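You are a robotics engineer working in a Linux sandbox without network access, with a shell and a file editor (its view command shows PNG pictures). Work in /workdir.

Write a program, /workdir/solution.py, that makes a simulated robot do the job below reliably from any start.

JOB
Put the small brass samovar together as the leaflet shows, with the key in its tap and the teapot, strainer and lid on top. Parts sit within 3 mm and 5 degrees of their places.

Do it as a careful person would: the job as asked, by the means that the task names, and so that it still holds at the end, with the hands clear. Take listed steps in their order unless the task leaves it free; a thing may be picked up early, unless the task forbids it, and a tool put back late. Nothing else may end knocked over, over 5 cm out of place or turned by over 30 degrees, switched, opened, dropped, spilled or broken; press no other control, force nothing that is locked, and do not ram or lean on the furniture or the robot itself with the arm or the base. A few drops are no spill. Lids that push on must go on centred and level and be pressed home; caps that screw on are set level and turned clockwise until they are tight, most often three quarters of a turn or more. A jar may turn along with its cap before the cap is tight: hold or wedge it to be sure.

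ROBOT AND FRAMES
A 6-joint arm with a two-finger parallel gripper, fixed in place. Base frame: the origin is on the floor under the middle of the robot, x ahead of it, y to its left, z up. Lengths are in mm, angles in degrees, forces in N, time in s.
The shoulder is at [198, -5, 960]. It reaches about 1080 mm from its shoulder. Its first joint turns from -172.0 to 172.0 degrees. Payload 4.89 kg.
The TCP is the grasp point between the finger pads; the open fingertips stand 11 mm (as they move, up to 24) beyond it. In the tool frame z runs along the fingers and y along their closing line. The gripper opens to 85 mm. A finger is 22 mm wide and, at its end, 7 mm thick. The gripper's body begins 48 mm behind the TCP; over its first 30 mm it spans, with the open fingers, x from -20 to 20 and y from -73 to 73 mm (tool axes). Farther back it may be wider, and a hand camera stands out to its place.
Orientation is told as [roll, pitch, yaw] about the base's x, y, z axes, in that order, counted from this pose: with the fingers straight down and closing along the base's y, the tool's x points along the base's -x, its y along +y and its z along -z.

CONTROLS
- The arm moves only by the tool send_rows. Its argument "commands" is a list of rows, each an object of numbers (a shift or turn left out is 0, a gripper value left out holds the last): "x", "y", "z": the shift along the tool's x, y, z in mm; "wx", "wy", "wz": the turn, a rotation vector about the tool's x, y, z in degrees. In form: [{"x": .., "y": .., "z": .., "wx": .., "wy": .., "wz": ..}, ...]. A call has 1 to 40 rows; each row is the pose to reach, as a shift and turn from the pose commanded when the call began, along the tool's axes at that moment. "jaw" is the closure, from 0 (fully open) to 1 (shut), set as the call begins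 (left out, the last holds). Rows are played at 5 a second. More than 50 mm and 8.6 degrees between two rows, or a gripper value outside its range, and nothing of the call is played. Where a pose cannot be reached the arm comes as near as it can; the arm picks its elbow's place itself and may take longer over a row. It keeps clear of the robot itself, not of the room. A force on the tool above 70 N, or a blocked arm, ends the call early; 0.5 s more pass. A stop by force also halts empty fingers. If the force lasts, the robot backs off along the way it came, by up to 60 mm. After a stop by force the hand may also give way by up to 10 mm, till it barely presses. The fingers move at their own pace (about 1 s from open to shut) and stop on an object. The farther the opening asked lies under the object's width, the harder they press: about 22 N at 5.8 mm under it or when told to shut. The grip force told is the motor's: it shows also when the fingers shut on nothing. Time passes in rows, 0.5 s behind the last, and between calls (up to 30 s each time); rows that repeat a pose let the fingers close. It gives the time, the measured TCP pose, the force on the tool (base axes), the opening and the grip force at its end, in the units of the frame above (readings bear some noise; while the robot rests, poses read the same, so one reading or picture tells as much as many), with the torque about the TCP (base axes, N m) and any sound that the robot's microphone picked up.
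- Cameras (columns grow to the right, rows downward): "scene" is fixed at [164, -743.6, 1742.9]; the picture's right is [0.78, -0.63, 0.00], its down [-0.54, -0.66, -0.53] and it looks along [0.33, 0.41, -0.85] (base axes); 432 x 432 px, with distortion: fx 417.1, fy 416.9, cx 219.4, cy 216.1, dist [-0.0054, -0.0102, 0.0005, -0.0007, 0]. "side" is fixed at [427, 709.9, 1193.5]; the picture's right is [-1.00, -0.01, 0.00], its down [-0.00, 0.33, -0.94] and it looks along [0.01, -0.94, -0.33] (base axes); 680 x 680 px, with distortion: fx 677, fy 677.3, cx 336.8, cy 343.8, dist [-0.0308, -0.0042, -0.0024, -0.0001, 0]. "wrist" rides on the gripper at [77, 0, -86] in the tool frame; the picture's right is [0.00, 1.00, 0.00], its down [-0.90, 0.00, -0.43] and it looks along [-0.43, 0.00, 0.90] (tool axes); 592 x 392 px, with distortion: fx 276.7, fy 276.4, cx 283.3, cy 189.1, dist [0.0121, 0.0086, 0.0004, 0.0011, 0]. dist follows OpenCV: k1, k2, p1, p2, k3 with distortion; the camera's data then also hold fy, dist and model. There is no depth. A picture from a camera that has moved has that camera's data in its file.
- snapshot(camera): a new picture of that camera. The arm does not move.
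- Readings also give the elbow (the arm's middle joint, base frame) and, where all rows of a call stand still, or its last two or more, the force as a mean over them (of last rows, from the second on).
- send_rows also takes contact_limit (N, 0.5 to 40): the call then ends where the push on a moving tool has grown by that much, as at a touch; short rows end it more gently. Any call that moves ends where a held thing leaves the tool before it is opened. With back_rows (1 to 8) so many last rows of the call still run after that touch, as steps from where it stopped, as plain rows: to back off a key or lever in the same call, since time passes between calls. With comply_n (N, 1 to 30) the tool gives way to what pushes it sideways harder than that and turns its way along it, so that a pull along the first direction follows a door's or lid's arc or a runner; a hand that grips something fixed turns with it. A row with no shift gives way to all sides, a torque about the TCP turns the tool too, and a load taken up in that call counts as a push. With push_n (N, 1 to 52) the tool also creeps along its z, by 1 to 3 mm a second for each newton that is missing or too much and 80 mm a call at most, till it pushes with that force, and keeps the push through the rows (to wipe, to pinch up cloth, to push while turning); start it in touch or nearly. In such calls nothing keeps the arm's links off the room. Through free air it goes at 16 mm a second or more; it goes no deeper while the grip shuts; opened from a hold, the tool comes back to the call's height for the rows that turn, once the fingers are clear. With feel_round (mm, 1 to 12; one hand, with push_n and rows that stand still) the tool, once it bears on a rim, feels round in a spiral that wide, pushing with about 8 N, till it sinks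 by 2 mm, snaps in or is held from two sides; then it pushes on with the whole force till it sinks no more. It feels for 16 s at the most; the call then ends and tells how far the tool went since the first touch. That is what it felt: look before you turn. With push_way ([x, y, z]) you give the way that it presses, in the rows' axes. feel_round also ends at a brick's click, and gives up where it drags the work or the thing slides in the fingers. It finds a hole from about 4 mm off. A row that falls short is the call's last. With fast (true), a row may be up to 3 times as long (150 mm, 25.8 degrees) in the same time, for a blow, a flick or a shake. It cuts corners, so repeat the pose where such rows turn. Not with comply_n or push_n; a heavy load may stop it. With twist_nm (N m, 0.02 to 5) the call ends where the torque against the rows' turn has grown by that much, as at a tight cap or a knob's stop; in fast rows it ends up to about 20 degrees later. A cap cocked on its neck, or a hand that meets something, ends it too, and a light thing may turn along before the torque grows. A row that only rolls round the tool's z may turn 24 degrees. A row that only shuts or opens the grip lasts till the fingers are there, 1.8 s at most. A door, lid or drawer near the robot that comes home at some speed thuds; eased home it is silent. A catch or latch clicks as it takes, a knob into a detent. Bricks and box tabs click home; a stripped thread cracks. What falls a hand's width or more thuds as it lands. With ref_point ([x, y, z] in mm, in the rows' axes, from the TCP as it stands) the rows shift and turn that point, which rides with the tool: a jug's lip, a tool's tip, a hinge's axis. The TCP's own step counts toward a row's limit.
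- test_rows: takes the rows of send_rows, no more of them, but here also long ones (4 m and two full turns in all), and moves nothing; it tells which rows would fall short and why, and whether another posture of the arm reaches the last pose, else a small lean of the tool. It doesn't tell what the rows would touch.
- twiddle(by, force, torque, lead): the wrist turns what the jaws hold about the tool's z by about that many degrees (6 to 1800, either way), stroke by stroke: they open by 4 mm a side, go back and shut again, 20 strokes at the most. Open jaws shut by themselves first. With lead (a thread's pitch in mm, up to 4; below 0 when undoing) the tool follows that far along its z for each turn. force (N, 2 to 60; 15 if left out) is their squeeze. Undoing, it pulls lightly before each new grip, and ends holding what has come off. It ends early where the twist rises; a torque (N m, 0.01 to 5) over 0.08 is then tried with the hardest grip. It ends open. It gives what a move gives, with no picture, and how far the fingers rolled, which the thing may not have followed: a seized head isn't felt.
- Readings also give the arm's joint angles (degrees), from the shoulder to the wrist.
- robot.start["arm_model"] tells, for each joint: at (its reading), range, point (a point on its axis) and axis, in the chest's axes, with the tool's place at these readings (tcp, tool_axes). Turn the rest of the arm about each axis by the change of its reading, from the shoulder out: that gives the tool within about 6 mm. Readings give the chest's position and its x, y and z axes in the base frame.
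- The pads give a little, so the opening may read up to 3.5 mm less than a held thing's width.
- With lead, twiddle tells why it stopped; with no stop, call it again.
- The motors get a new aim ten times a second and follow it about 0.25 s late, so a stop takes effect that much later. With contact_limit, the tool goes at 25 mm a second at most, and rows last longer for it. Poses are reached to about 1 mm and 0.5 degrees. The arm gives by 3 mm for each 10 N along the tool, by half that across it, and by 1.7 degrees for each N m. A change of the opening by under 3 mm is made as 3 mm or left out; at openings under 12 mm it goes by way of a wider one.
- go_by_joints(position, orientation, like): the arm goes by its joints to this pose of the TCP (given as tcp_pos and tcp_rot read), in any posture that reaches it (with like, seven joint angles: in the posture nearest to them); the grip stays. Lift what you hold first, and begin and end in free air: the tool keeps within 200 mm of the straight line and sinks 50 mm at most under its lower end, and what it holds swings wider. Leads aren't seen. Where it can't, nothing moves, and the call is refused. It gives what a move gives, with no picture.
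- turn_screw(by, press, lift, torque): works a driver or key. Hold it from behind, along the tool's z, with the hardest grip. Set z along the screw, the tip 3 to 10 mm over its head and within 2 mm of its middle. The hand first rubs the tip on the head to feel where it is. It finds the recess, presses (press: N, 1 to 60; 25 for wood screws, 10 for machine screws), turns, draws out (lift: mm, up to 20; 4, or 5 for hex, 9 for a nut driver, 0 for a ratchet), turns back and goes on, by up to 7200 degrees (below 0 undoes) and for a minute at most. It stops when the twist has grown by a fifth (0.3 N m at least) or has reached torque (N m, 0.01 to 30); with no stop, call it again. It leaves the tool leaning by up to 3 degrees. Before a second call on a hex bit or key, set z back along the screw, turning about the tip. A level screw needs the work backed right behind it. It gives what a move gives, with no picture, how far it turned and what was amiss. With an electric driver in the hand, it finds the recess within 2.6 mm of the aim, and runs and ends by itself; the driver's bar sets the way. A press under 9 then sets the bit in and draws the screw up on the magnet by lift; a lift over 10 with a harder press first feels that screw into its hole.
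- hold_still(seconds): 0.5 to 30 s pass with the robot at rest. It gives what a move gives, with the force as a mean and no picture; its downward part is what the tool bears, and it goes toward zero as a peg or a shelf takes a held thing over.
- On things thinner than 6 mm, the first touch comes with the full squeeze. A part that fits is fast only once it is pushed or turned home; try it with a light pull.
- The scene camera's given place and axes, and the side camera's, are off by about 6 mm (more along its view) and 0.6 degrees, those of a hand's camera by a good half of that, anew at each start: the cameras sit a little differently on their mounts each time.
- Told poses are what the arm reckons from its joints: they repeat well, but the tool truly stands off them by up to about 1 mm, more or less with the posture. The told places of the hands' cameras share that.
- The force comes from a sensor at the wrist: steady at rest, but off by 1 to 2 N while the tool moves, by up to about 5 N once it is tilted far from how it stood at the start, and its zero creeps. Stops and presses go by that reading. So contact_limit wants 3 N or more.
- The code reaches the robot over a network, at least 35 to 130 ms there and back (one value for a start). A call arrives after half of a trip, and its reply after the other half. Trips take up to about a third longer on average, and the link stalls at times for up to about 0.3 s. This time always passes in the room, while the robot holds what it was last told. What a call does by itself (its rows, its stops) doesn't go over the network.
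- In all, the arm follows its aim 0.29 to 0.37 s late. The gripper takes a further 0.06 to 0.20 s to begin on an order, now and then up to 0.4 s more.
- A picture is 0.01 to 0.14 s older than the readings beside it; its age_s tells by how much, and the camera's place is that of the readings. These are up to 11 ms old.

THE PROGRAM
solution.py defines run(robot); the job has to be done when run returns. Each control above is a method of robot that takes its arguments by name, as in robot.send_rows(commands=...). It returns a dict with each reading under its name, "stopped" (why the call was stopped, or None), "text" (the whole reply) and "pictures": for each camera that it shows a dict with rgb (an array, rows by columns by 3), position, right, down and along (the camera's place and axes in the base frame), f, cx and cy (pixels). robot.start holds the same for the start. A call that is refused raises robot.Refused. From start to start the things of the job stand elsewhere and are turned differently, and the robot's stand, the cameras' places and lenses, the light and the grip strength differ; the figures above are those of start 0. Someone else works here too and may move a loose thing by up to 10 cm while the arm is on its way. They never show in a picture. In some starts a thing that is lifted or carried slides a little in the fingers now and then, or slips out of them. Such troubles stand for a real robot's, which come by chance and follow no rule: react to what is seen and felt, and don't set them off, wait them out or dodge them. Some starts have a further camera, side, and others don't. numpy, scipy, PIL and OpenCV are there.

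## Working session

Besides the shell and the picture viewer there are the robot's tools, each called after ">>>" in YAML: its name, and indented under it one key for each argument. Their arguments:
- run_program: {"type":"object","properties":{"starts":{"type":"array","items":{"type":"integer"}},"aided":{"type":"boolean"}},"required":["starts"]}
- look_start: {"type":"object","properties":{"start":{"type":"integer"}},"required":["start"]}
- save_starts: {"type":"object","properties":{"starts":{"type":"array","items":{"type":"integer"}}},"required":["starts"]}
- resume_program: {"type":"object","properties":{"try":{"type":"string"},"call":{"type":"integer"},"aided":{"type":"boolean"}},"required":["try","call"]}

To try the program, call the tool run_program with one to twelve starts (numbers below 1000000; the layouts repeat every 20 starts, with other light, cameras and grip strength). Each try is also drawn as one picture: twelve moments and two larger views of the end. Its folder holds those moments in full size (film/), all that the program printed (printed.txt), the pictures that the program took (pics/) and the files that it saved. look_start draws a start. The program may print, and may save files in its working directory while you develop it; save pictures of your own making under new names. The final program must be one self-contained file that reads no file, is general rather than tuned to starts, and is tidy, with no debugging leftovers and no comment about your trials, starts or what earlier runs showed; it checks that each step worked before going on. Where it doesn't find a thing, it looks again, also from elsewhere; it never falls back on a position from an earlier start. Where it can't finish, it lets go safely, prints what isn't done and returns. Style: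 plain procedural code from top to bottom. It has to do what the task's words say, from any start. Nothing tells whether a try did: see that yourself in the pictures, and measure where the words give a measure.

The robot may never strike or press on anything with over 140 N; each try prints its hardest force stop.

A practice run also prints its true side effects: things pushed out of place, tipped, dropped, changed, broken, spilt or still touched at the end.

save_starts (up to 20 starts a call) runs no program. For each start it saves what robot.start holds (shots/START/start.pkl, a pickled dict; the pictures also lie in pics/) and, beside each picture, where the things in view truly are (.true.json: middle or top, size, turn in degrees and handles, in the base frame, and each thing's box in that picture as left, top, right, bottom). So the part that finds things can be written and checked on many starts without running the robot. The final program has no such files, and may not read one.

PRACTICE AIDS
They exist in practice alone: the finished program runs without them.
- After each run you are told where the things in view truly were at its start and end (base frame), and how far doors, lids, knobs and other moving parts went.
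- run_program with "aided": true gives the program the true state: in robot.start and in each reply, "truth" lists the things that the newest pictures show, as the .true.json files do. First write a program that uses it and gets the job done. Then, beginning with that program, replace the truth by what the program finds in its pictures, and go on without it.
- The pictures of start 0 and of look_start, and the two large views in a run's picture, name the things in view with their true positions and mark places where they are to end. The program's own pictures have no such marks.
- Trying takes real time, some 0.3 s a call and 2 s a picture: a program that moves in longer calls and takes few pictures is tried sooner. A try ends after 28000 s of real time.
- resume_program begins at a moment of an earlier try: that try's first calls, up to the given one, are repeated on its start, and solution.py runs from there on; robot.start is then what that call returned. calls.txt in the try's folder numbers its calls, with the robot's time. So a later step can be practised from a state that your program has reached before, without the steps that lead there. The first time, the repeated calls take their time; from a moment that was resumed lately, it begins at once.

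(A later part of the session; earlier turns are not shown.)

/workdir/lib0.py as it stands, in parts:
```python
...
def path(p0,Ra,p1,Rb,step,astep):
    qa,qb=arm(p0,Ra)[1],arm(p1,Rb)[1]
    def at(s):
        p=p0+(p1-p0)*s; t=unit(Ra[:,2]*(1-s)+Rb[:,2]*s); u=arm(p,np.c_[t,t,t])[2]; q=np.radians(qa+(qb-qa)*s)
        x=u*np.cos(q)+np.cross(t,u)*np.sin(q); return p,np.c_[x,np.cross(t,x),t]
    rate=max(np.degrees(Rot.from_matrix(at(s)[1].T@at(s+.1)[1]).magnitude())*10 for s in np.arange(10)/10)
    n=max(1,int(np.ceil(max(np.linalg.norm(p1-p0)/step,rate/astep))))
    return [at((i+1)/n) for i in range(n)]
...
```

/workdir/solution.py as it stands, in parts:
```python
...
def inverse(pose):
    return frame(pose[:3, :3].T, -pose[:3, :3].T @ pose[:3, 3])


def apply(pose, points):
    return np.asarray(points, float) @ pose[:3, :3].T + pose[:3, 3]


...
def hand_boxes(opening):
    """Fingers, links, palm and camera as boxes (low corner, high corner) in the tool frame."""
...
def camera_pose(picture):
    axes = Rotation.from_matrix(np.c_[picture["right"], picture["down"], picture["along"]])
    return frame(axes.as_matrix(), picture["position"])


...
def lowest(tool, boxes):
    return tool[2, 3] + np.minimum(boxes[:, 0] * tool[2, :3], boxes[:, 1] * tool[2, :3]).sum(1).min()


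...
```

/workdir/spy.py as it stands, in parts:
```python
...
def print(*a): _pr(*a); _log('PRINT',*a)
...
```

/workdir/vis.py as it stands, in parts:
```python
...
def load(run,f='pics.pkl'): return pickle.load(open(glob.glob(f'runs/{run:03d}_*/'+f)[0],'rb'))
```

>>> run_program:
  starts: [210,211,212,213,214,215,216,217,218,219]
  aided: false

```text
start 210: the program ran to its end; ended at 517 s after 272 calls; force stops 0; side effects: none; picture: runs/034_start210/film.png
truly, at the start (base frame, mm): samovar foot middle [733.0, -220.0, 763.0], turned 55.0 degrees; fire grate middle [651.0, -425.0, 766.0], turned 123.0 degrees; samovar boiler middle [734.0, -1.0, 819.0], turned -22.0 degrees; tap key middle [595.0, -95.0, 774.0], turned -29.0 degrees; boiler lid middle [762.0, -477.0, 768.0], turned -90.0 degrees; teapot crown middle [577.0, 157.0, 765.0], turned 1.0 degrees; small rose teapot middle [632.0, -581.0, 781.0], turned -90.0 degrees; tea strainer middle [718.0, -623.0, 767.0], turned -90.0 degrees; small rose teapot lid middle [812.0, -696.0, 756.0], turned -13.0 degrees
truly, at the end (base frame, mm): samovar foot middle [733.0, -220.0, 763.0], turned 55.0 degrees; fire grate middle [733.0, -220.0, 793.0], turned 148.0 degrees; samovar boiler middle [709.0, -210.0, 872.0], turned -113.0 degrees; tap key middle [660.0, -190.0, 852.0], turned -113.0 degrees; boiler lid middle [733.0, -220.0, 919.0], turned -114.0 degrees; teapot crown middle [733.0, -220.0, 945.0], turned -163.0 degrees; small rose teapot middle [734.0, -219.0, 986.0], turned -113.0 degrees; tea strainer middle [733.0, -220.0, 1002.0], turned -78.0 degrees; small rose teapot lid middle [733.0, -220.0, 1029.0], turned 4.0 degrees
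The samovar is put together.

start 211: the program ran to its end; ended at 683 s after 318 calls; force stops 0; side effects: none; picture: runs/034_start211/film.png
truly, at the start (base frame, mm): samovar foot middle [630.0, -77.0, 763.0], turned -179.0 degrees; fire grate middle [553.0, -339.0, 766.0], turned -77.0 degrees; samovar boiler middle [678.0, 171.0, 819.0], turned -92.0 degrees; tap key middle [672.0, 40.0, 774.0], turned -73.0 degrees; boiler lid middle [717.0, -291.0, 768.0], turned 140.0 degrees; teapot crown middle [521.0, 194.0, 767.0], turned -111.0 degrees; small rose teapot middle [545.0, -552.0, 778.0], turned -171.0 degrees; tea strainer middle [612.0, -432.0, 767.0], turned 127.0 degrees; small rose teapot lid middle [745.0, -521.0, 765.0], turned -113.0 degrees; grey felt board middle [658.0, -411.0, 744.0], turned -91.0 degrees
truly, at the end (base frame, mm): samovar foot middle [630.0, -77.0, 763.0], turned -179.0 degrees; fire grate middle [630.0, -78.0, 793.0], turned -56.0 degrees; samovar boiler middle [607.0, -90.0, 872.0], turned -60.0 degrees; tap key middle [561.0, -118.0, 852.0], turned 121.0 degrees; boiler lid middle [630.0, -78.0, 919.0], turned 121.0 degrees; teapot crown middle [630.0, -77.0, 945.0], turned -127.0 degrees; small rose teapot middle [629.0, -75.0, 986.0], turned -60.0 degrees; tea strainer middle [631.0, -78.0, 1002.0], turned 150.0 degrees; small rose teapot lid middle [631.0, -78.0, 1029.0], turned -88.0 degrees
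Trying again: the boiler slipped out of the fingers.
Trying again: the key slipped out of the fingers.
The samovar is put together.

start 212: the program ran to its end; ended at 521 s after 276 calls; force stops 0; side effects: none; picture: runs/034_start212/film.png
truly, at the start (base frame, mm): samovar foot middle [548.0, -165.0, 763.0], turned 58.0 degrees; fire grate middle [413.0, -360.0, 766.0], turned -133.0 degrees; samovar boiler middle [604.0, 194.0, 819.0], turned 109.0 degrees; tap key middle [427.0, 0.0, 774.0], turned -161.0 degrees; boiler lid middle [612.0, -330.0, 768.0], turned -105.0 degrees; teapot crown middle [391.0, 157.0, 763.0], turned -129.0 degrees; small rose teapot middle [447.0, -539.0, 781.0], turned -3.0 degrees; tea strainer middle [615.0, -448.0, 767.0], turned 125.0 degrees; small rose teapot lid middle [570.0, -563.0, 765.0], turned -107.0 degrees; blue felt board middle [550.0, 110.0, 755.0], turned -90.0 degrees; samovar leaflet middle [884.0, -198.0, 873.0], turned -97.0 degrees
truly, at the end (base frame, mm): samovar foot middle [548.0, -165.0, 763.0], turned 58.0 degrees; fire grate middle [548.0, -165.0, 793.0], turned -113.0 degrees; samovar boiler middle [523.0, -157.0, 872.0], turned -109.0 degrees; tap key middle [472.0, -139.0, 852.0], turned -109.0 degrees; boiler lid middle [547.0, -165.0, 919.0], turned -108.0 degrees; teapot crown middle [547.0, -165.0, 945.0], turned 161.0 degrees; small rose teapot middle [548.0, -162.0, 986.0], turned -108.0 degrees; tea strainer middle [547.0, -166.0, 1002.0], turned 137.0 degrees; small rose teapot lid middle [547.0, -165.0, 1029.0], turned -75.0 degrees
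The samovar is put together.

start 213: the program ran to its end; ended at 714 s after 350 calls; force stops 0; side effects: none; picture: runs/034_start213/film.png
truly, at the start (base frame, mm): samovar foot middle [698.0, -202.0, 763.0], turned 176.0 degrees; fire grate middle [598.0, -347.0, 766.0], turned 74.0 degrees; samovar boiler middle [773.0, 59.0, 819.0], turned 18.0 degrees; tap key middle [650.0, 214.0, 774.0], turned -5.0 degrees; boiler lid middle [764.0, -370.0, 768.0], turned -119.0 degrees; teapot crown middle [571.0, 240.0, 765.0], turned 73.0 degrees; small rose teapot middle [584.0, -530.0, 781.0], turned 74.0 degrees; tea strainer middle [687.0, -568.0, 767.0], turned -30.0 degrees; small rose teapot lid middle [806.0, -565.0, 765.0], turned 36.0 degrees; blue felt board middle [711.0, 168.0, 755.0], turned -98.0 degrees
truly, at the end (base frame, mm): samovar foot middle [698.0, -202.0, 763.0], turned 176.0 degrees; fire grate middle [698.0, -202.0, 793.0], turned 99.0 degrees; samovar boiler middle [674.0, -194.0, 872.0], turned -111.0 degrees; tap key middle [624.0, -175.0, 852.0], turned -111.0 degrees; boiler lid middle [698.0, -203.0, 919.0], turned -111.0 degrees; teapot crown middle [697.0, -204.0, 945.0], turned 86.0 degrees; small rose teapot middle [698.0, -202.0, 986.0], turned -111.0 degrees; tea strainer middle [697.0, -203.0, 1002.0], turned -16.0 degrees; small rose teapot lid middle [697.0, -203.0, 1029.0], turned 49.0 degrees
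Trying again: the boiler has shifted in the hand.
Trying again: the crown slipped out of the fingers.
Trying again: the crown slipped out of the fingers.
The samovar is put together.

start 214: the program ran to its end; ended at 537 s after 275 calls; force stops 0; side effects: none; picture: runs/034_start214/film.png
truly, at the start (base frame, mm): samovar foot middle [577.0, -175.0, 763.0], turned 83.0 degrees; fire grate middle [539.0, -318.0, 766.0], turned -128.0 degrees; samovar boiler middle [642.0, 66.0, 819.0], turned -177.0 degrees; tap key middle [593.0, 274.0, 774.0], turned 46.0 degrees; boiler lid middle [655.0, -338.0, 768.0], turned -85.0 degrees; teapot crown middle [453.0, 282.0, 763.0], turned 120.0 degrees; small rose teapot middle [500.0, -469.0, 781.0], turned 92.0 degrees; tea strainer middle [623.0, -466.0, 767.0], turned 27.0 degrees; small rose teapot lid middle [706.0, -474.0, 765.0], turned -85.0 degrees; grey felt board middle [601.0, -403.0, 744.0], turned -85.0 degrees
truly, at the end (base frame, mm): samovar foot middle [577.0, -175.0, 763.0], turned 83.0 degrees; fire grate middle [577.0, -175.0, 793.0], turned -123.0 degrees; samovar boiler middle [553.0, -165.0, 872.0], turned -109.0 degrees; tap key middle [503.0, -148.0, 852.0], turned 71.0 degrees; boiler lid middle [577.0, -174.0, 919.0], turned -109.0 degrees; teapot crown middle [577.0, -175.0, 945.0], turned 95.0 degrees; small rose teapot middle [577.0, -173.0, 986.0], turned -109.0 degrees; tea strainer middle [577.0, -176.0, 1002.0], turned 47.0 degrees; small rose teapot lid middle [577.0, -176.0, 1029.0], turned -70.0 degrees
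The samovar is put together.

start 215: the program ran to its end; ended at 534 s after 287 calls; force stops 0; side effects: none; picture: runs/034_start215/film.png
truly, at the start (base frame, mm): samovar foot middle [495.0, -193.0, 763.0], turned -165.0 degrees; fire grate middle [380.0, -337.0, 766.0], turned 142.0 degrees; samovar boiler middle [530.0, 34.0, 819.0], turned 114.0 degrees; tap key middle [372.0, 215.0, 765.0], turned 177.0 degrees; boiler lid middle [537.0, -393.0, 768.0], turned 177.0 degrees; teapot crown middle [363.0, 136.0, 767.0], turned 150.0 degrees; small rose teapot middle [505.0, -562.0, 781.0], turned -87.0 degrees; tea strainer middle [604.0, -605.0, 763.0], turned -11.0 degrees; small rose teapot lid middle [590.0, -540.0, 765.0], turned -93.0 degrees; blue felt board middle [471.0, 75.0, 755.0], turned -90.0 degrees; samovar leaflet middle [831.0, -236.0, 873.0], turned -100.0 degrees
truly, at the end (base frame, mm): samovar foot middle [495.0, -193.0, 763.0], turned -165.0 degrees; fire grate middle [495.0, -193.0, 793.0], turned 162.0 degrees; samovar boiler middle [472.0, -182.0, 872.0], turned -112.0 degrees; tap key middle [423.0, -162.0, 852.0], turned 68.0 degrees; boiler lid middle [495.0, -193.0, 919.0], turned 68.0 degrees; teapot crown middle [495.0, -193.0, 945.0], turned 78.0 degrees; small rose teapot middle [496.0, -191.0, 986.0], turned -111.0 degrees; tea strainer middle [495.0, -194.0, 1002.0], turned 70.0 degrees; small rose teapot lid middle [495.0, -193.0, 1029.0], turned -65.0 degrees
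The samovar is put together.

start 216: the program ran to its end; ended at 671 s after 338 calls; force stops 0; side effects: none; picture: runs/034_start216/film.png
truly, at the start (base frame, mm): samovar foot middle [734.0, -137.0, 763.0], turned -160.0 degrees; fire grate middle [498.0, -307.0, 766.0], turned 33.0 degrees; samovar boiler middle [722.0, 72.0, 819.0], turned 138.0 degrees; tap key middle [552.0, 304.0, 765.0], turned -166.0 degrees; boiler lid middle [676.0, -330.0, 768.0], turned -90.0 degrees; teapot crown middle [494.0, 169.0, 763.0], turned 175.0 degrees; small rose teapot middle [546.0, -433.0, 781.0], turned -90.0 degrees; tea strainer middle [645.0, -508.0, 767.0], turned -78.0 degrees; small rose teapot lid middle [729.0, -442.0, 765.0], turned -167.0 degrees
truly, at the end (base frame, mm): samovar foot middle [734.0, -137.0, 763.0], turned -160.0 degrees; fire grate middle [734.0, -137.0, 793.0], turned 52.0 degrees; samovar boiler middle [708.0, -133.0, 872.0], turned -100.0 degrees; tap key middle [656.0, -124.0, 852.0], turned 81.0 degrees; boiler lid middle [735.0, -137.0, 919.0], turned -100.0 degrees; teapot crown middle [734.0, -137.0, 945.0], turned 56.0 degrees; small rose teapot middle [735.0, -135.0, 986.0], turned -99.0 degrees; tea strainer middle [734.0, -137.0, 1002.0], turned -65.0 degrees; small rose teapot lid middle [734.0, -137.0, 1029.0], turned -142.0 degrees; samovar leaflet middle [985.0, -92.0, 873.0], turned -89.0 degrees
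Trying again: the grate slipped out of the fingers.
Trying again: the crown slipped out of the fingers.
The samovar is put together.

start 217: the program ran to its end; ended at 589 s after 314 calls; force stops 0; side effects: none; picture: runs/034_start217/film.png
truly, at the start (base frame, mm): samovar foot middle [520.0, -252.0, 763.0], turned -100.0 degrees; fire grate middle [379.0, -540.0, 766.0], turned -75.0 degrees; samovar boiler middle [579.0, 21.0, 819.0], turned 99.0 degrees; tap key middle [372.0, -117.0, 765.0], turned -42.0 degrees; boiler lid middle [553.0, -531.0, 768.0], turned 107.0 degrees; teapot crown middle [403.0, 66.0, 767.0], turned -174.0 degrees; small rose teapot middle [417.0, -682.0, 781.0], turned -92.0 degrees; tea strainer middle [500.0, -728.0, 767.0], turned -92.0 degrees; small rose teapot lid middle [549.0, -649.0, 765.0], turned 171.0 degrees; grey felt board middle [488.0, -643.0, 744.0], turned -92.0 degrees
truly, at the end (base frame, mm): samovar foot middle [455.0, -315.0, 763.0], turned -102.0 degrees; fire grate middle [456.0, -316.0, 793.0], turned -59.0 degrees; samovar boiler middle [435.0, -299.0, 872.0], turned -130.0 degrees; tap key middle [395.0, -265.0, 852.0], turned 50.0 degrees; boiler lid middle [455.0, -315.0, 919.0], turned 50.0 degrees; teapot crown middle [456.0, -315.0, 945.0], turned 111.0 degrees; small rose teapot middle [457.0, -313.0, 986.0], turned -129.0 degrees; tea strainer middle [456.0, -316.0, 1002.0], turned -64.0 degrees; small rose teapot lid middle [455.0, -315.0, 1029.0], turned 180.0 degrees
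The samovar is put together.

start 218: the program ran to its end; ended at 541 s after 286 calls; force stops 0; side effects: none; picture: runs/034_start218/film.png
truly, at the start (base frame, mm): samovar foot middle [574.0, -320.0, 763.0], turned 2.0 degrees; fire grate middle [490.0, -532.0, 766.0], turned 91.0 degrees; samovar boiler middle [629.0, 89.0, 819.0], turned -161.0 degrees; tap key middle [616.0, -71.0, 774.0], turned -157.0 degrees; boiler lid middle [632.0, -577.0, 768.0], turned -90.0 degrees; teapot crown middle [651.0, -155.0, 767.0], turned 173.0 degrees; small rose teapot middle [487.0, -709.0, 781.0], turned -80.0 degrees; tea strainer middle [588.0, -722.0, 767.0], turned -90.0 degrees; small rose teapot lid middle [671.0, -717.0, 765.0], turned -90.0 degrees
truly, at the end (base frame, mm): samovar foot middle [574.0, -320.0, 763.0], turned 2.0 degrees; fire grate middle [574.0, -320.0, 793.0], turned 142.0 degrees; samovar boiler middle [551.0, -307.0, 872.0], turned -120.0 degrees; tap key middle [505.0, -281.0, 852.0], turned -119.0 degrees; boiler lid middle [573.0, -320.0, 919.0], turned -120.0 degrees; teapot crown middle [573.0, -320.0, 945.0], turned 124.0 degrees; small rose teapot middle [574.0, -317.0, 986.0], turned -120.0 degrees; tea strainer middle [573.0, -320.0, 1002.0], turned -69.0 degrees; small rose teapot lid middle [573.0, -321.0, 1029.0], turned -69.0 degrees
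The samovar is put together.

start 219: the program ran to its end; ended at 564 s after 292 calls; force stops 0; side effects: none; picture: runs/034_start219/film.png
truly, at the start (base frame, mm): samovar foot middle [723.0, -123.0, 763.0], turned -57.0 degrees; fire grate middle [492.0, -300.0, 763.0], turned -83.0 degrees; samovar boiler middle [664.0, 115.0, 819.0], turned 58.0 degrees; tap key middle [494.0, 181.0, 765.0], turned -70.0 degrees; boiler lid middle [618.0, -288.0, 768.0], turned 166.0 degrees; teapot crown middle [559.0, 309.0, 763.0], turned 11.0 degrees; small rose teapot middle [578.0, -443.0, 781.0], turned -90.0 degrees; tea strainer middle [745.0, -526.0, 767.0], turned -24.0 degrees; small rose teapot lid middle [760.0, -444.0, 765.0], turned 36.0 degrees; grey felt board middle [647.0, -399.0, 744.0], turned -90.0 degrees
truly, at the end (base frame, mm): samovar foot middle [723.0, -123.0, 763.0], turned -57.0 degrees; fire grate middle [723.0, -123.0, 793.0], turned -102.0 degrees; samovar boiler middle [697.0, -119.0, 872.0], turned -100.0 degrees; tap key middle [645.0, -110.0, 852.0], turned -99.0 degrees; boiler lid middle [723.0, -123.0, 919.0], turned 80.0 degrees; teapot crown middle [723.0, -123.0, 945.0], turned -95.0 degrees; small rose teapot middle [723.0, -121.0, 986.0], turned -100.0 degrees; tea strainer middle [723.0, -122.0, 1002.0], turned -9.0 degrees; small rose teapot lid middle [723.0, -123.0, 1029.0], turned 56.0 degrees; samovar leaflet middle [993.0, -69.0, 873.0], turned -105.0 degrees
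Trying again: the crown slipped out of the fingers.
The samovar is put together.
```

```bash
cd /workdir && cat judge.py && ls runs/034_start217 && ls runs/034_start217/pics | head -80 && cat runs/034_start217/printed.txt && sed -n 1,12p runs/034_start217/calls.txt && md5sum solution.py && ls -la solution.py
```

```text
# judge.py: reads "truly, at the end" lines from stdin and measures them
import sys,re,numpy as np
Z={'fire grate':30,'samovar boiler':109,'tap key':89,'boiler lid':156,'teapot crown':182,'small rose teapot':223,'tea strainer':239,'small rose teapot lid':266}
for l in sys.stdin:
    if 'middle' not in l: continue
    tag=l.split()[0]
    T={m[1].strip():(np.array(eval(m[2])),float(m[3])) for m in re.finditer(r'([a-z ]+) middle (\[[^\]]*\]), turned (-?[\d.]+)',l)}
    f=T['samovar foot'][0]; y=T['samovar boiler'][1]; c,s=np.cos(np.radians(y)),np.sin(np.radians(y)); out=[]
    for n,z in Z.items():
        o={'samovar boiler':(0,-24.5),'tap key':(0,-80),'small rose teapot':(-2,0)}.get(n,(0,0))
        e=T[n][0]-f-[c*o[0]-s*o[1],s*o[0]+c*o[1],z]; p={'tap key':180,'boiler lid':180,'small rose teapot':360}.get(n)
        out.append((np.linalg.norm(e),abs((T[n][1]-y+p/2)%p-p/2) if p else 0))
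    print(tag,'worst mm %.1f deg %.0f'%tuple(np.max(out,0)),np.round([o[0] for o in out],1))
calls.txt
film
film.png
pics
printed.txt
solution.py
000_scene.json
000_scene.png
000_side.json
000_side.png
000_wrist.json
000_wrist.png
003_wrist.json
003_wrist.png
006_wrist.json
006_wrist.png
008_wrist.json
008_wrist.png
010_wrist.json
010_wrist.png
013_wrist.json
013_wrist.png
015_wrist.json
015_wrist.png
017_wrist.json
017_wrist.png
020_wrist.json
020_wrist.png
023_wrist.json
023_wrist.png
025_wrist.json
025_wrist.png
028_wrist.json
028_wrist.png
030_wrist.json
030_wrist.png
033_wrist.json
033_wrist.png
035_wrist.json
035_wrist.png
039_wrist.json
039_wrist.png
042_wrist.json
042_wrist.png
044_wrist.json
044_wrist.png
048_wrist.json
048_wrist.png
050_wrist.json
050_wrist.png
052_wrist.json
052_wrist.png
055_wrist.json
055_wrist.png
057_wrist.json
057_wrist.png
059_wrist.json
059_wrist.png
062_wrist.json
062_wrist.png
064_wrist.json
064_wrist.png
067_wrist.json
067_wrist.png
069_wrist.json
069_wrist.png
073_wrist.json
073_wrist.png
076_wrist.json
076_wrist.png
078_wrist.json
078_wrist.png
081_wrist.json
081_wrist.png
083_wrist.json
083_wrist.png
086_wrist.json
086_wrist.png
093_wrist.json
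093_wrist.png
096_wrist.json
096_wrist.png
098_wrist.json
098_wrist.png
112_wrist.json
112_wrist.png
The samovar is put together.
1 1.4 s send_rows
2 4.1 s send_rows
3 4.2 s snapshot
4 6.6 s send_rows
5 6.7 s snapshot
6 8.8 s send_rows
7 8.9 s snapshot
8 11.1 s send_rows
9 11.2 s snapshot
10 13.3 s send_rows
11 13.4 s snapshot
12 15.6 s send_rows
99a1b7195a385a033b00018a1f838d15  solution.py
-rw-r--r-- 1 agent agent 85368 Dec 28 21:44 solution.py
```

View /workdir/runs/034_start217/film.png

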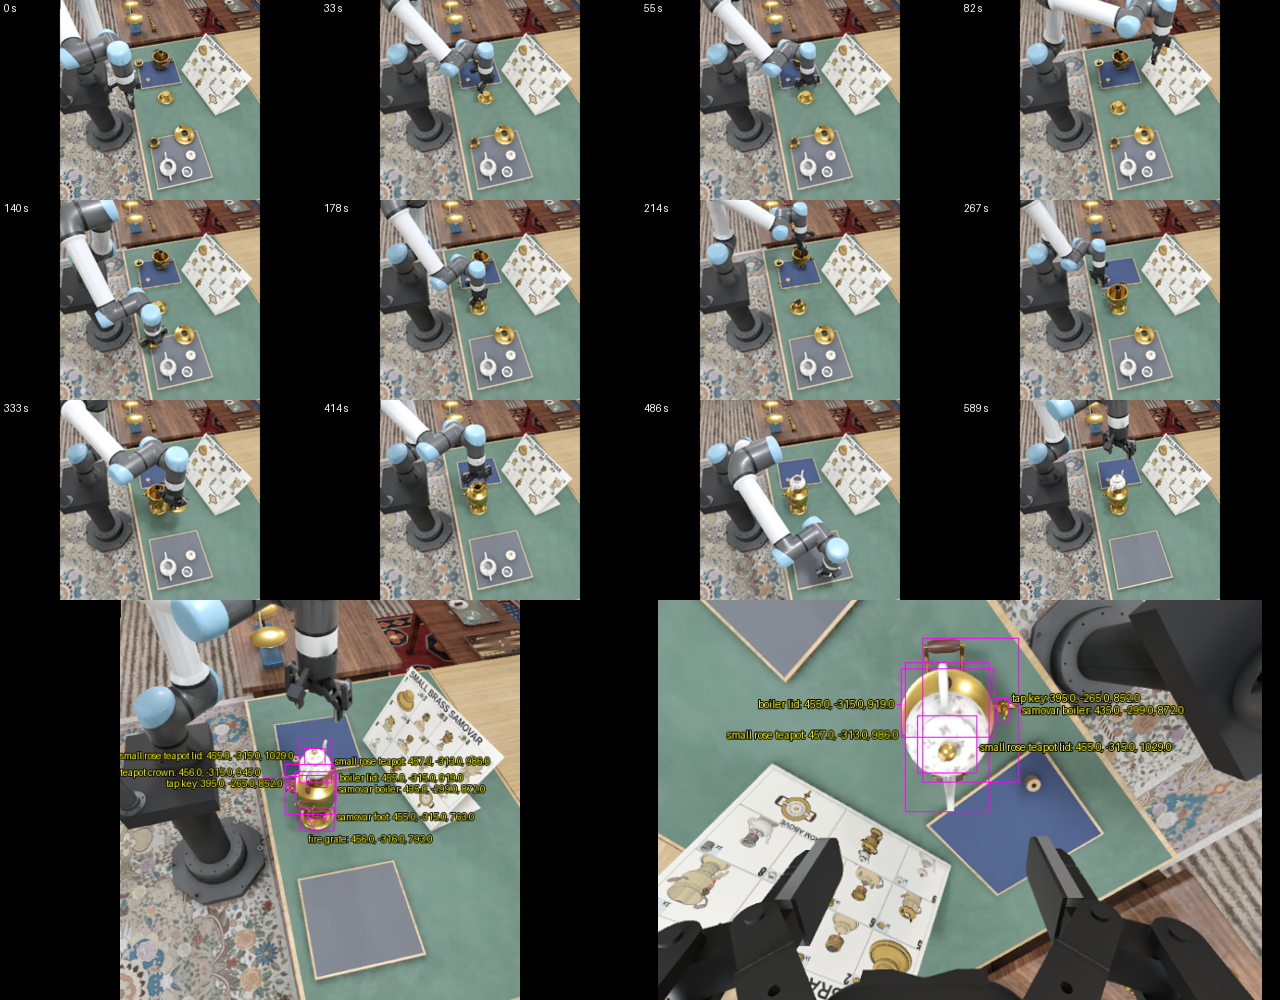

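```bash
cd /workdir && python3 judge.py <<'EOF'
210 : samovar foot middle [733.0, -220.0, 763.0], turned 55.0 degrees; fire grate middle [733.0, -220.0, 793.0], turned 148.0 degrees; samovar boiler middle [709.0, -210.0, 872.0], turned -113.0 degrees; tap key middle [660.0, -190.0, 852.0], turned -113.0 degrees; boiler lid middle [733.0, -220.0, 919.0], turned -114.0 degrees; teapot crown middle [733.0, -220.0, 945.0], turned -163.0 degrees; small rose teapot middle [734.0, -219.0, 986.0], turned -113.0 degrees; tea strainer middle [733.0, -220.0, 1002.0], turned -78.0 degrees; small rose teapot lid middle [733.0, -220.0, 1029.0], turned 4.0 degrees
211 : samovar foot middle [630.0, -77.0, 763.0], turned -179.0 degrees; fire grate middle [630.0, -78.0, 793.0], turned -56.0 degrees; samovar boiler middle [607.0, -90.0, 872.0], turned -60.0 degrees; tap key middle [561.0, -118.0, 852.0], turned 121.0 degrees; boiler lid middle [630.0, -78.0, 919.0], turned 121.0 degrees; teapot crown middle [630.0, -77.0, 945.0], turned -127.0 degrees; small rose teapot middle [629.0, -75.0, 986.0], turned -60.0 degrees; tea strainer middle [631.0, -78.0, 1002.0], turned 150.0 degrees; small rose teapot lid middle [631.0, -78.0, 1029.0], turned -88.0 degrees
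212 : samovar foot middle [548.0, -165.0, 763.0], turned 58.0 degrees; fire grate middle [548.0, -165.0, 793.0], turned -113.0 degrees; samovar boiler middle [523.0, -157.0, 872.0], turned -109.0 degrees; tap key middle [472.0, -139.0, 852.0], turned -109.0 degrees; boiler lid middle [547.0, -165.0, 919.0], turned -108.0 degrees; teapot crown middle [547.0, -165.0, 945.0], turned 161.0 degrees; small rose teapot middle [548.0, -162.0, 986.0], turned -108.0 degrees; tea strainer middle [547.0, -166.0, 1002.0], turned 137.0 degrees; small rose teapot lid middle [547.0, -165.0, 1029.0], turned -75.0 degrees
213 : samovar foot middle [698.0, -202.0, 763.0], turned 176.0 degrees; fire grate middle [698.0, -202.0, 793.0], turned 99.0 degrees; samovar boiler middle [674.0, -194.0, 872.0], turned -111.0 degrees; tap key middle [624.0, -175.0, 852.0], turned -111.0 degrees; boiler lid middle [698.0, -203.0, 919.0], turned -111.0 degrees; teapot crown middle [697.0, -204.0, 945.0], turned 86.0 degrees; small rose teapot middle [698.0, -202.0, 986.0], turned -111.0 degrees; tea strainer middle [697.0, -203.0, 1002.0], turned -16.0 degrees; small rose teapot lid middle [697.0, -203.0, 1029.0], turned 49.0 degrees
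214 : samovar foot middle [577.0, -175.0, 763.0], turned 83.0 degrees; fire grate middle [577.0, -175.0, 793.0], turned -123.0 degrees; samovar boiler middle [553.0, -165.0, 872.0], turned -109.0 degrees; tap key middle [503.0, -148.0, 852.0], turned 71.0 degrees; boiler lid middle [577.0, -174.0, 919.0], turned -109.0 degrees; teapot crown middle [577.0, -175.0, 945.0], turned 95.0 degrees; small rose teapot middle [577.0, -173.0, 986.0], turned -109.0 degrees; tea strainer middle [577.0, -176.0, 1002.0], turned 47.0 degrees; small rose teapot lid middle [577.0, -176.0, 1029.0], turned -70.0 degrees
215 : samovar foot middle [495.0, -193.0, 763.0], turned -165.0 degrees; fire grate middle [495.0, -193.0, 793.0], turned 162.0 degrees; samovar boiler middle [472.0, -182.0, 872.0], turned -112.0 degrees; tap key middle [423.0, -162.0, 852.0], turned 68.0 degrees; boiler lid middle [495.0, -193.0, 919.0], turned 68.0 degrees; teapot crown middle [495.0, -193.0, 945.0], turned 78.0 degrees; small rose teapot middle [496.0, -191.0, 986.0], turned -111.0 degrees; tea strainer middle [495.0, -194.0, 1002.0], turned 70.0 degrees; small rose teapot lid middle [495.0, -193.0, 1029.0], turned -65.0 degrees
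216 : samovar foot middle [734.0, -137.0, 763.0], turned -160.0 degrees; fire grate middle [734.0, -137.0, 793.0], turned 52.0 degrees; samovar boiler middle [708.0, -133.0, 872.0], turned -100.0 degrees; tap key middle [656.0, -124.0, 852.0], turned 81.0 degrees; boiler lid middle [735.0, -137.0, 919.0], turned -100.0 degrees; teapot crown middle [734.0, -137.0, 945.0], turned 56.0 degrees; small rose teapot middle [735.0, -135.0, 986.0], turned -99.0 degrees; tea strainer middle [734.0, -137.0, 1002.0], turned -65.0 degrees; small rose teapot lid middle [734.0, -137.0, 1029.0], turned -142.0 degrees
217 : samovar foot middle [455.0, -315.0, 763.0], turned -102.0 degrees; fire grate middle [456.0, -316.0, 793.0], turned -59.0 degrees; samovar boiler middle [435.0, -299.0, 872.0], turned -130.0 degrees; tap key middle [395.0, -265.0, 852.0], turned 50.0 degrees; boiler lid middle [455.0, -315.0, 919.0], turned 50.0 degrees; teapot crown middle [456.0, -315.0, 945.0], turned 111.0 degrees; small rose teapot middle [457.0, -313.0, 986.0], turned -129.0 degrees; tea strainer middle [456.0, -316.0, 1002.0], turned -64.0 degrees; small rose teapot lid middle [455.0, -315.0, 1029.0], turned 180.0 degrees
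218 : samovar foot middle [574.0, -320.0, 763.0], turned 2.0 degrees; fire grate middle [574.0, -320.0, 793.0], turned 142.0 degrees; samovar boiler middle [551.0, -307.0, 872.0], turned -120.0 degrees; tap key middle [505.0, -281.0, 852.0], turned -119.0 degrees; boiler lid middle [573.0, -320.0, 919.0], turned -120.0 degrees; teapot crown middle [573.0, -320.0, 945.0], turned 124.0 degrees; small rose teapot middle [574.0, -317.0, 986.0], turned -120.0 degrees; tea strainer middle [573.0, -320.0, 1002.0], turned -69.0 degrees; small rose teapot lid middle [573.0, -321.0, 1029.0], turned -69.0 degrees
219 : samovar foot middle [723.0, -123.0, 763.0], turned -57.0 degrees; fire grate middle [723.0, -123.0, 793.0], turned -102.0 degrees; samovar boiler middle [697.0, -119.0, 872.0], turned -100.0 degrees; tap key middle [645.0, -110.0, 852.0], turned -99.0 degrees; boiler lid middle [723.0, -123.0, 919.0], turned 80.0 degrees; teapot crown middle [723.0, -123.0, 945.0], turned -95.0 degrees; small rose teapot middle [723.0, -121.0, 986.0], turned -100.0 degrees; tea strainer middle [723.0, -122.0, 1002.0], turned -9.0 degrees; small rose teapot lid middle [723.0, -123.0, 1029.0], turned 56.0 degrees
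EOF
cmp solution.py runs/034_start217/solution.py && echo "same file as tried"
python3 - <<'EOF'
import json,glob,numpy as np,cv2,os
from scipy.spatial.transform import Rotation
import solution as S
os.chdir('runs/034_start217')
t={int(l.split()[0]):l.split()[1] for l in open('calls.txt') if l[0].isdigit()}
tiles=[]
for f in sorted(glob.glob('pics/*_wrist.json'))[8:20]:
    n=int(os.path.basename(f)[:3]); j=json.load(open(f))
    cam=S.camera_pose(j); tool=cam@S.inverse(S.TOLD_MOUNT)
    print(n,t[n],'tcp',np.round(tool[:3,3]),'lowest hand z',round(S.lowest(tool,S.hand_boxes(85))))
    im=cv2.imread(f.replace('.json','.png'))
    for p,c in (((520,-252,763),(0,0,255)),((455,-315,763),(255,0,0))):
        q=S.apply(S.inverse(cam),p)
        if q[2]>20: cv2.drawMarker(im,(int(q[0]/q[2]*j['f']+j['cx']),int(q[1]/q[2]*j['f']+j['cy'])),c,cv2.MARKER_CROSS,24,3)
    cv2.putText(im,f"{t[n]} s",(8,30),0,1,(255,255,255),2)
    tiles.append(cv2.resize(im,(355,235)))
cv2.imwrite('/tmp/foot217.png',np.vstack([np.hstack(tiles[k:k+4]) for k in (0,4,8)]))
EOF
ls runs/034_start210/film
```

```text
210 worst mm 1.5 deg 1 [0.  1.5 1.4 0.  0.  0.9 0.  0. ]
211 worst mm 1.9 deg 1 [1.  1.9 1.  1.  0.  0.3 1.4 1.4]
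212 worst mm 1.8 deg 1 [0.  1.8 0.4 1.  1.  1.3 1.4 1. ]
213 worst mm 2.2 deg 0 [0.  1.4 1.8 1.  2.2 2.  1.4 1.4]
214 worst mm 2.2 deg 0 [0.  2.2 1.9 1.  0.  0.7 1.  1. ]
215 worst mm 2.4 deg 1 [0.  1.8 2.4 0.  0.  0.3 1.  0. ]
216 worst mm 1.9 deg 1 [0.  1.9 1.2 1.  0.  0.7 0.  0. ]
217 worst mm 1.9 deg 1 [1.4 1.3 1.9 0.  1.  0.9 1.4 0. ]
218 worst mm 1.9 deg 1 [0.  1.9 1.  1.  1.  1.6 1.  1.4]
219 worst mm 1.9 deg 1 [0.  1.9 1.2 0.  0.  0.3 1.  0. ]
same file as tried
20 36.7 tcp [ 691. -529. 1064.] lowest hand z 1053
23 39.9 tcp [ 515. -255.  857.] lowest hand z 845
25 43.4 tcp [ 518. -266.  857.] lowest hand z 846
28 50.1 tcp [ 426. -255. 1015.] lowest hand z 1004
30 55.3 tcp [ 514. -164. 1015.] lowest hand z 1004
33 62.1 tcp [ 515. -255.  857.] lowest hand z 846
35 64.6 tcp [ 518. -267.  857.] lowest hand z 846
39 68.4 tcp [ 527. -257.  857.] lowest hand z 845
42 73.2 tcp [ 479. -233.  844.] lowest hand z 821
44 75.5 tcp [ 546. -520.  860.] lowest hand z 848
48 80.0 tcp [ 450. -512. 1064.] lowest hand z 1053
50 82.3 tcp [ 424. -238. 1064.] lowest hand z 1053
00_0s.png
01_20s.png
02_85s.png
03_106s.png
04_130s.png
05_169s.png
06_204s.png
07_253s.png
08_302s.png
09_359s.png
10_449s.png
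11_517s.png
```

View /tmp/foot217.png

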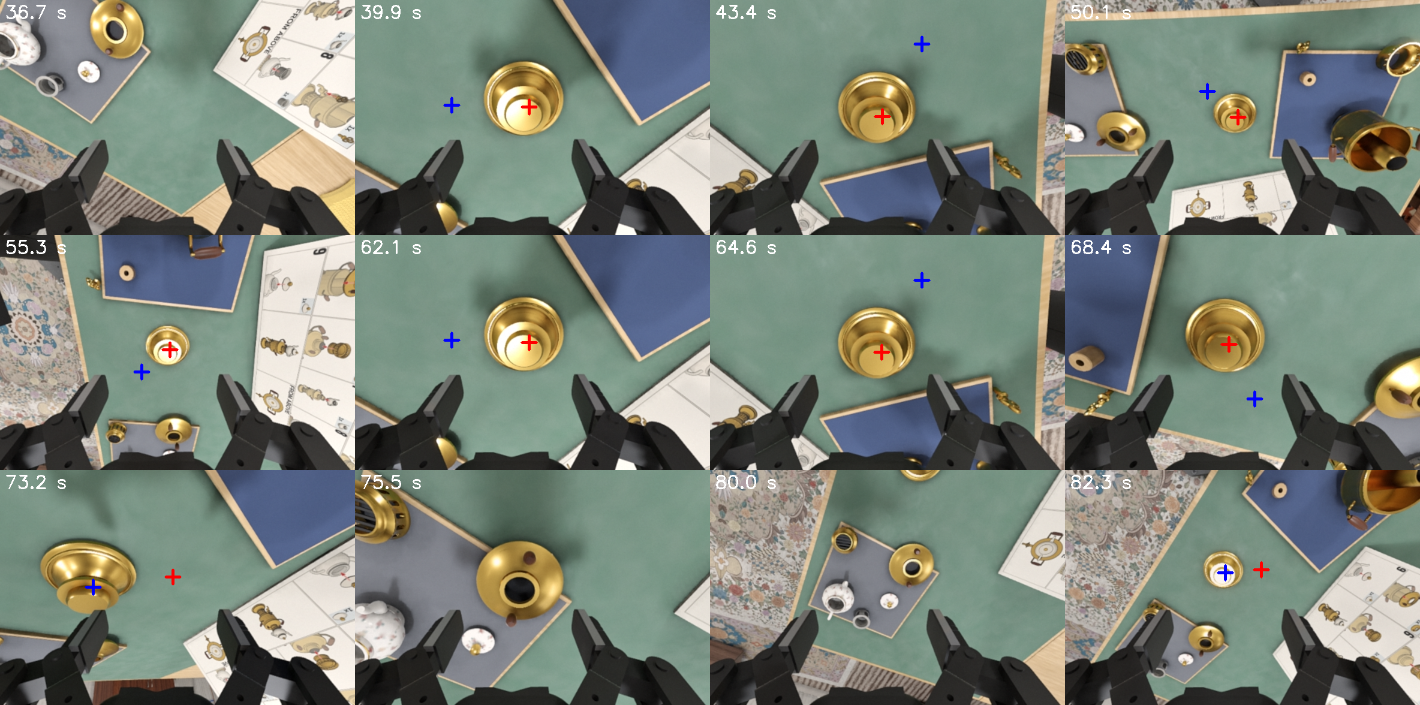

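```bash
cd /workdir && python3 - <<'EOF'
import cv2,numpy as np
tiles=[]
for k in range(210,220):
    im=cv2.imread(f'runs/034_start{k}/film.png')[600:1000,120:520].copy()
    cv2.putText(im,str(k),(6,28),0,1,(255,255,255),2); tiles.append(cv2.resize(im,(320,320),interpolation=cv2.INTER_AREA))
cv2.imwrite('/tmp/ends.png',np.vstack([np.hstack(tiles[:5]),np.hstack(tiles[5:])]))
EOF
```

```text
(no output)
```

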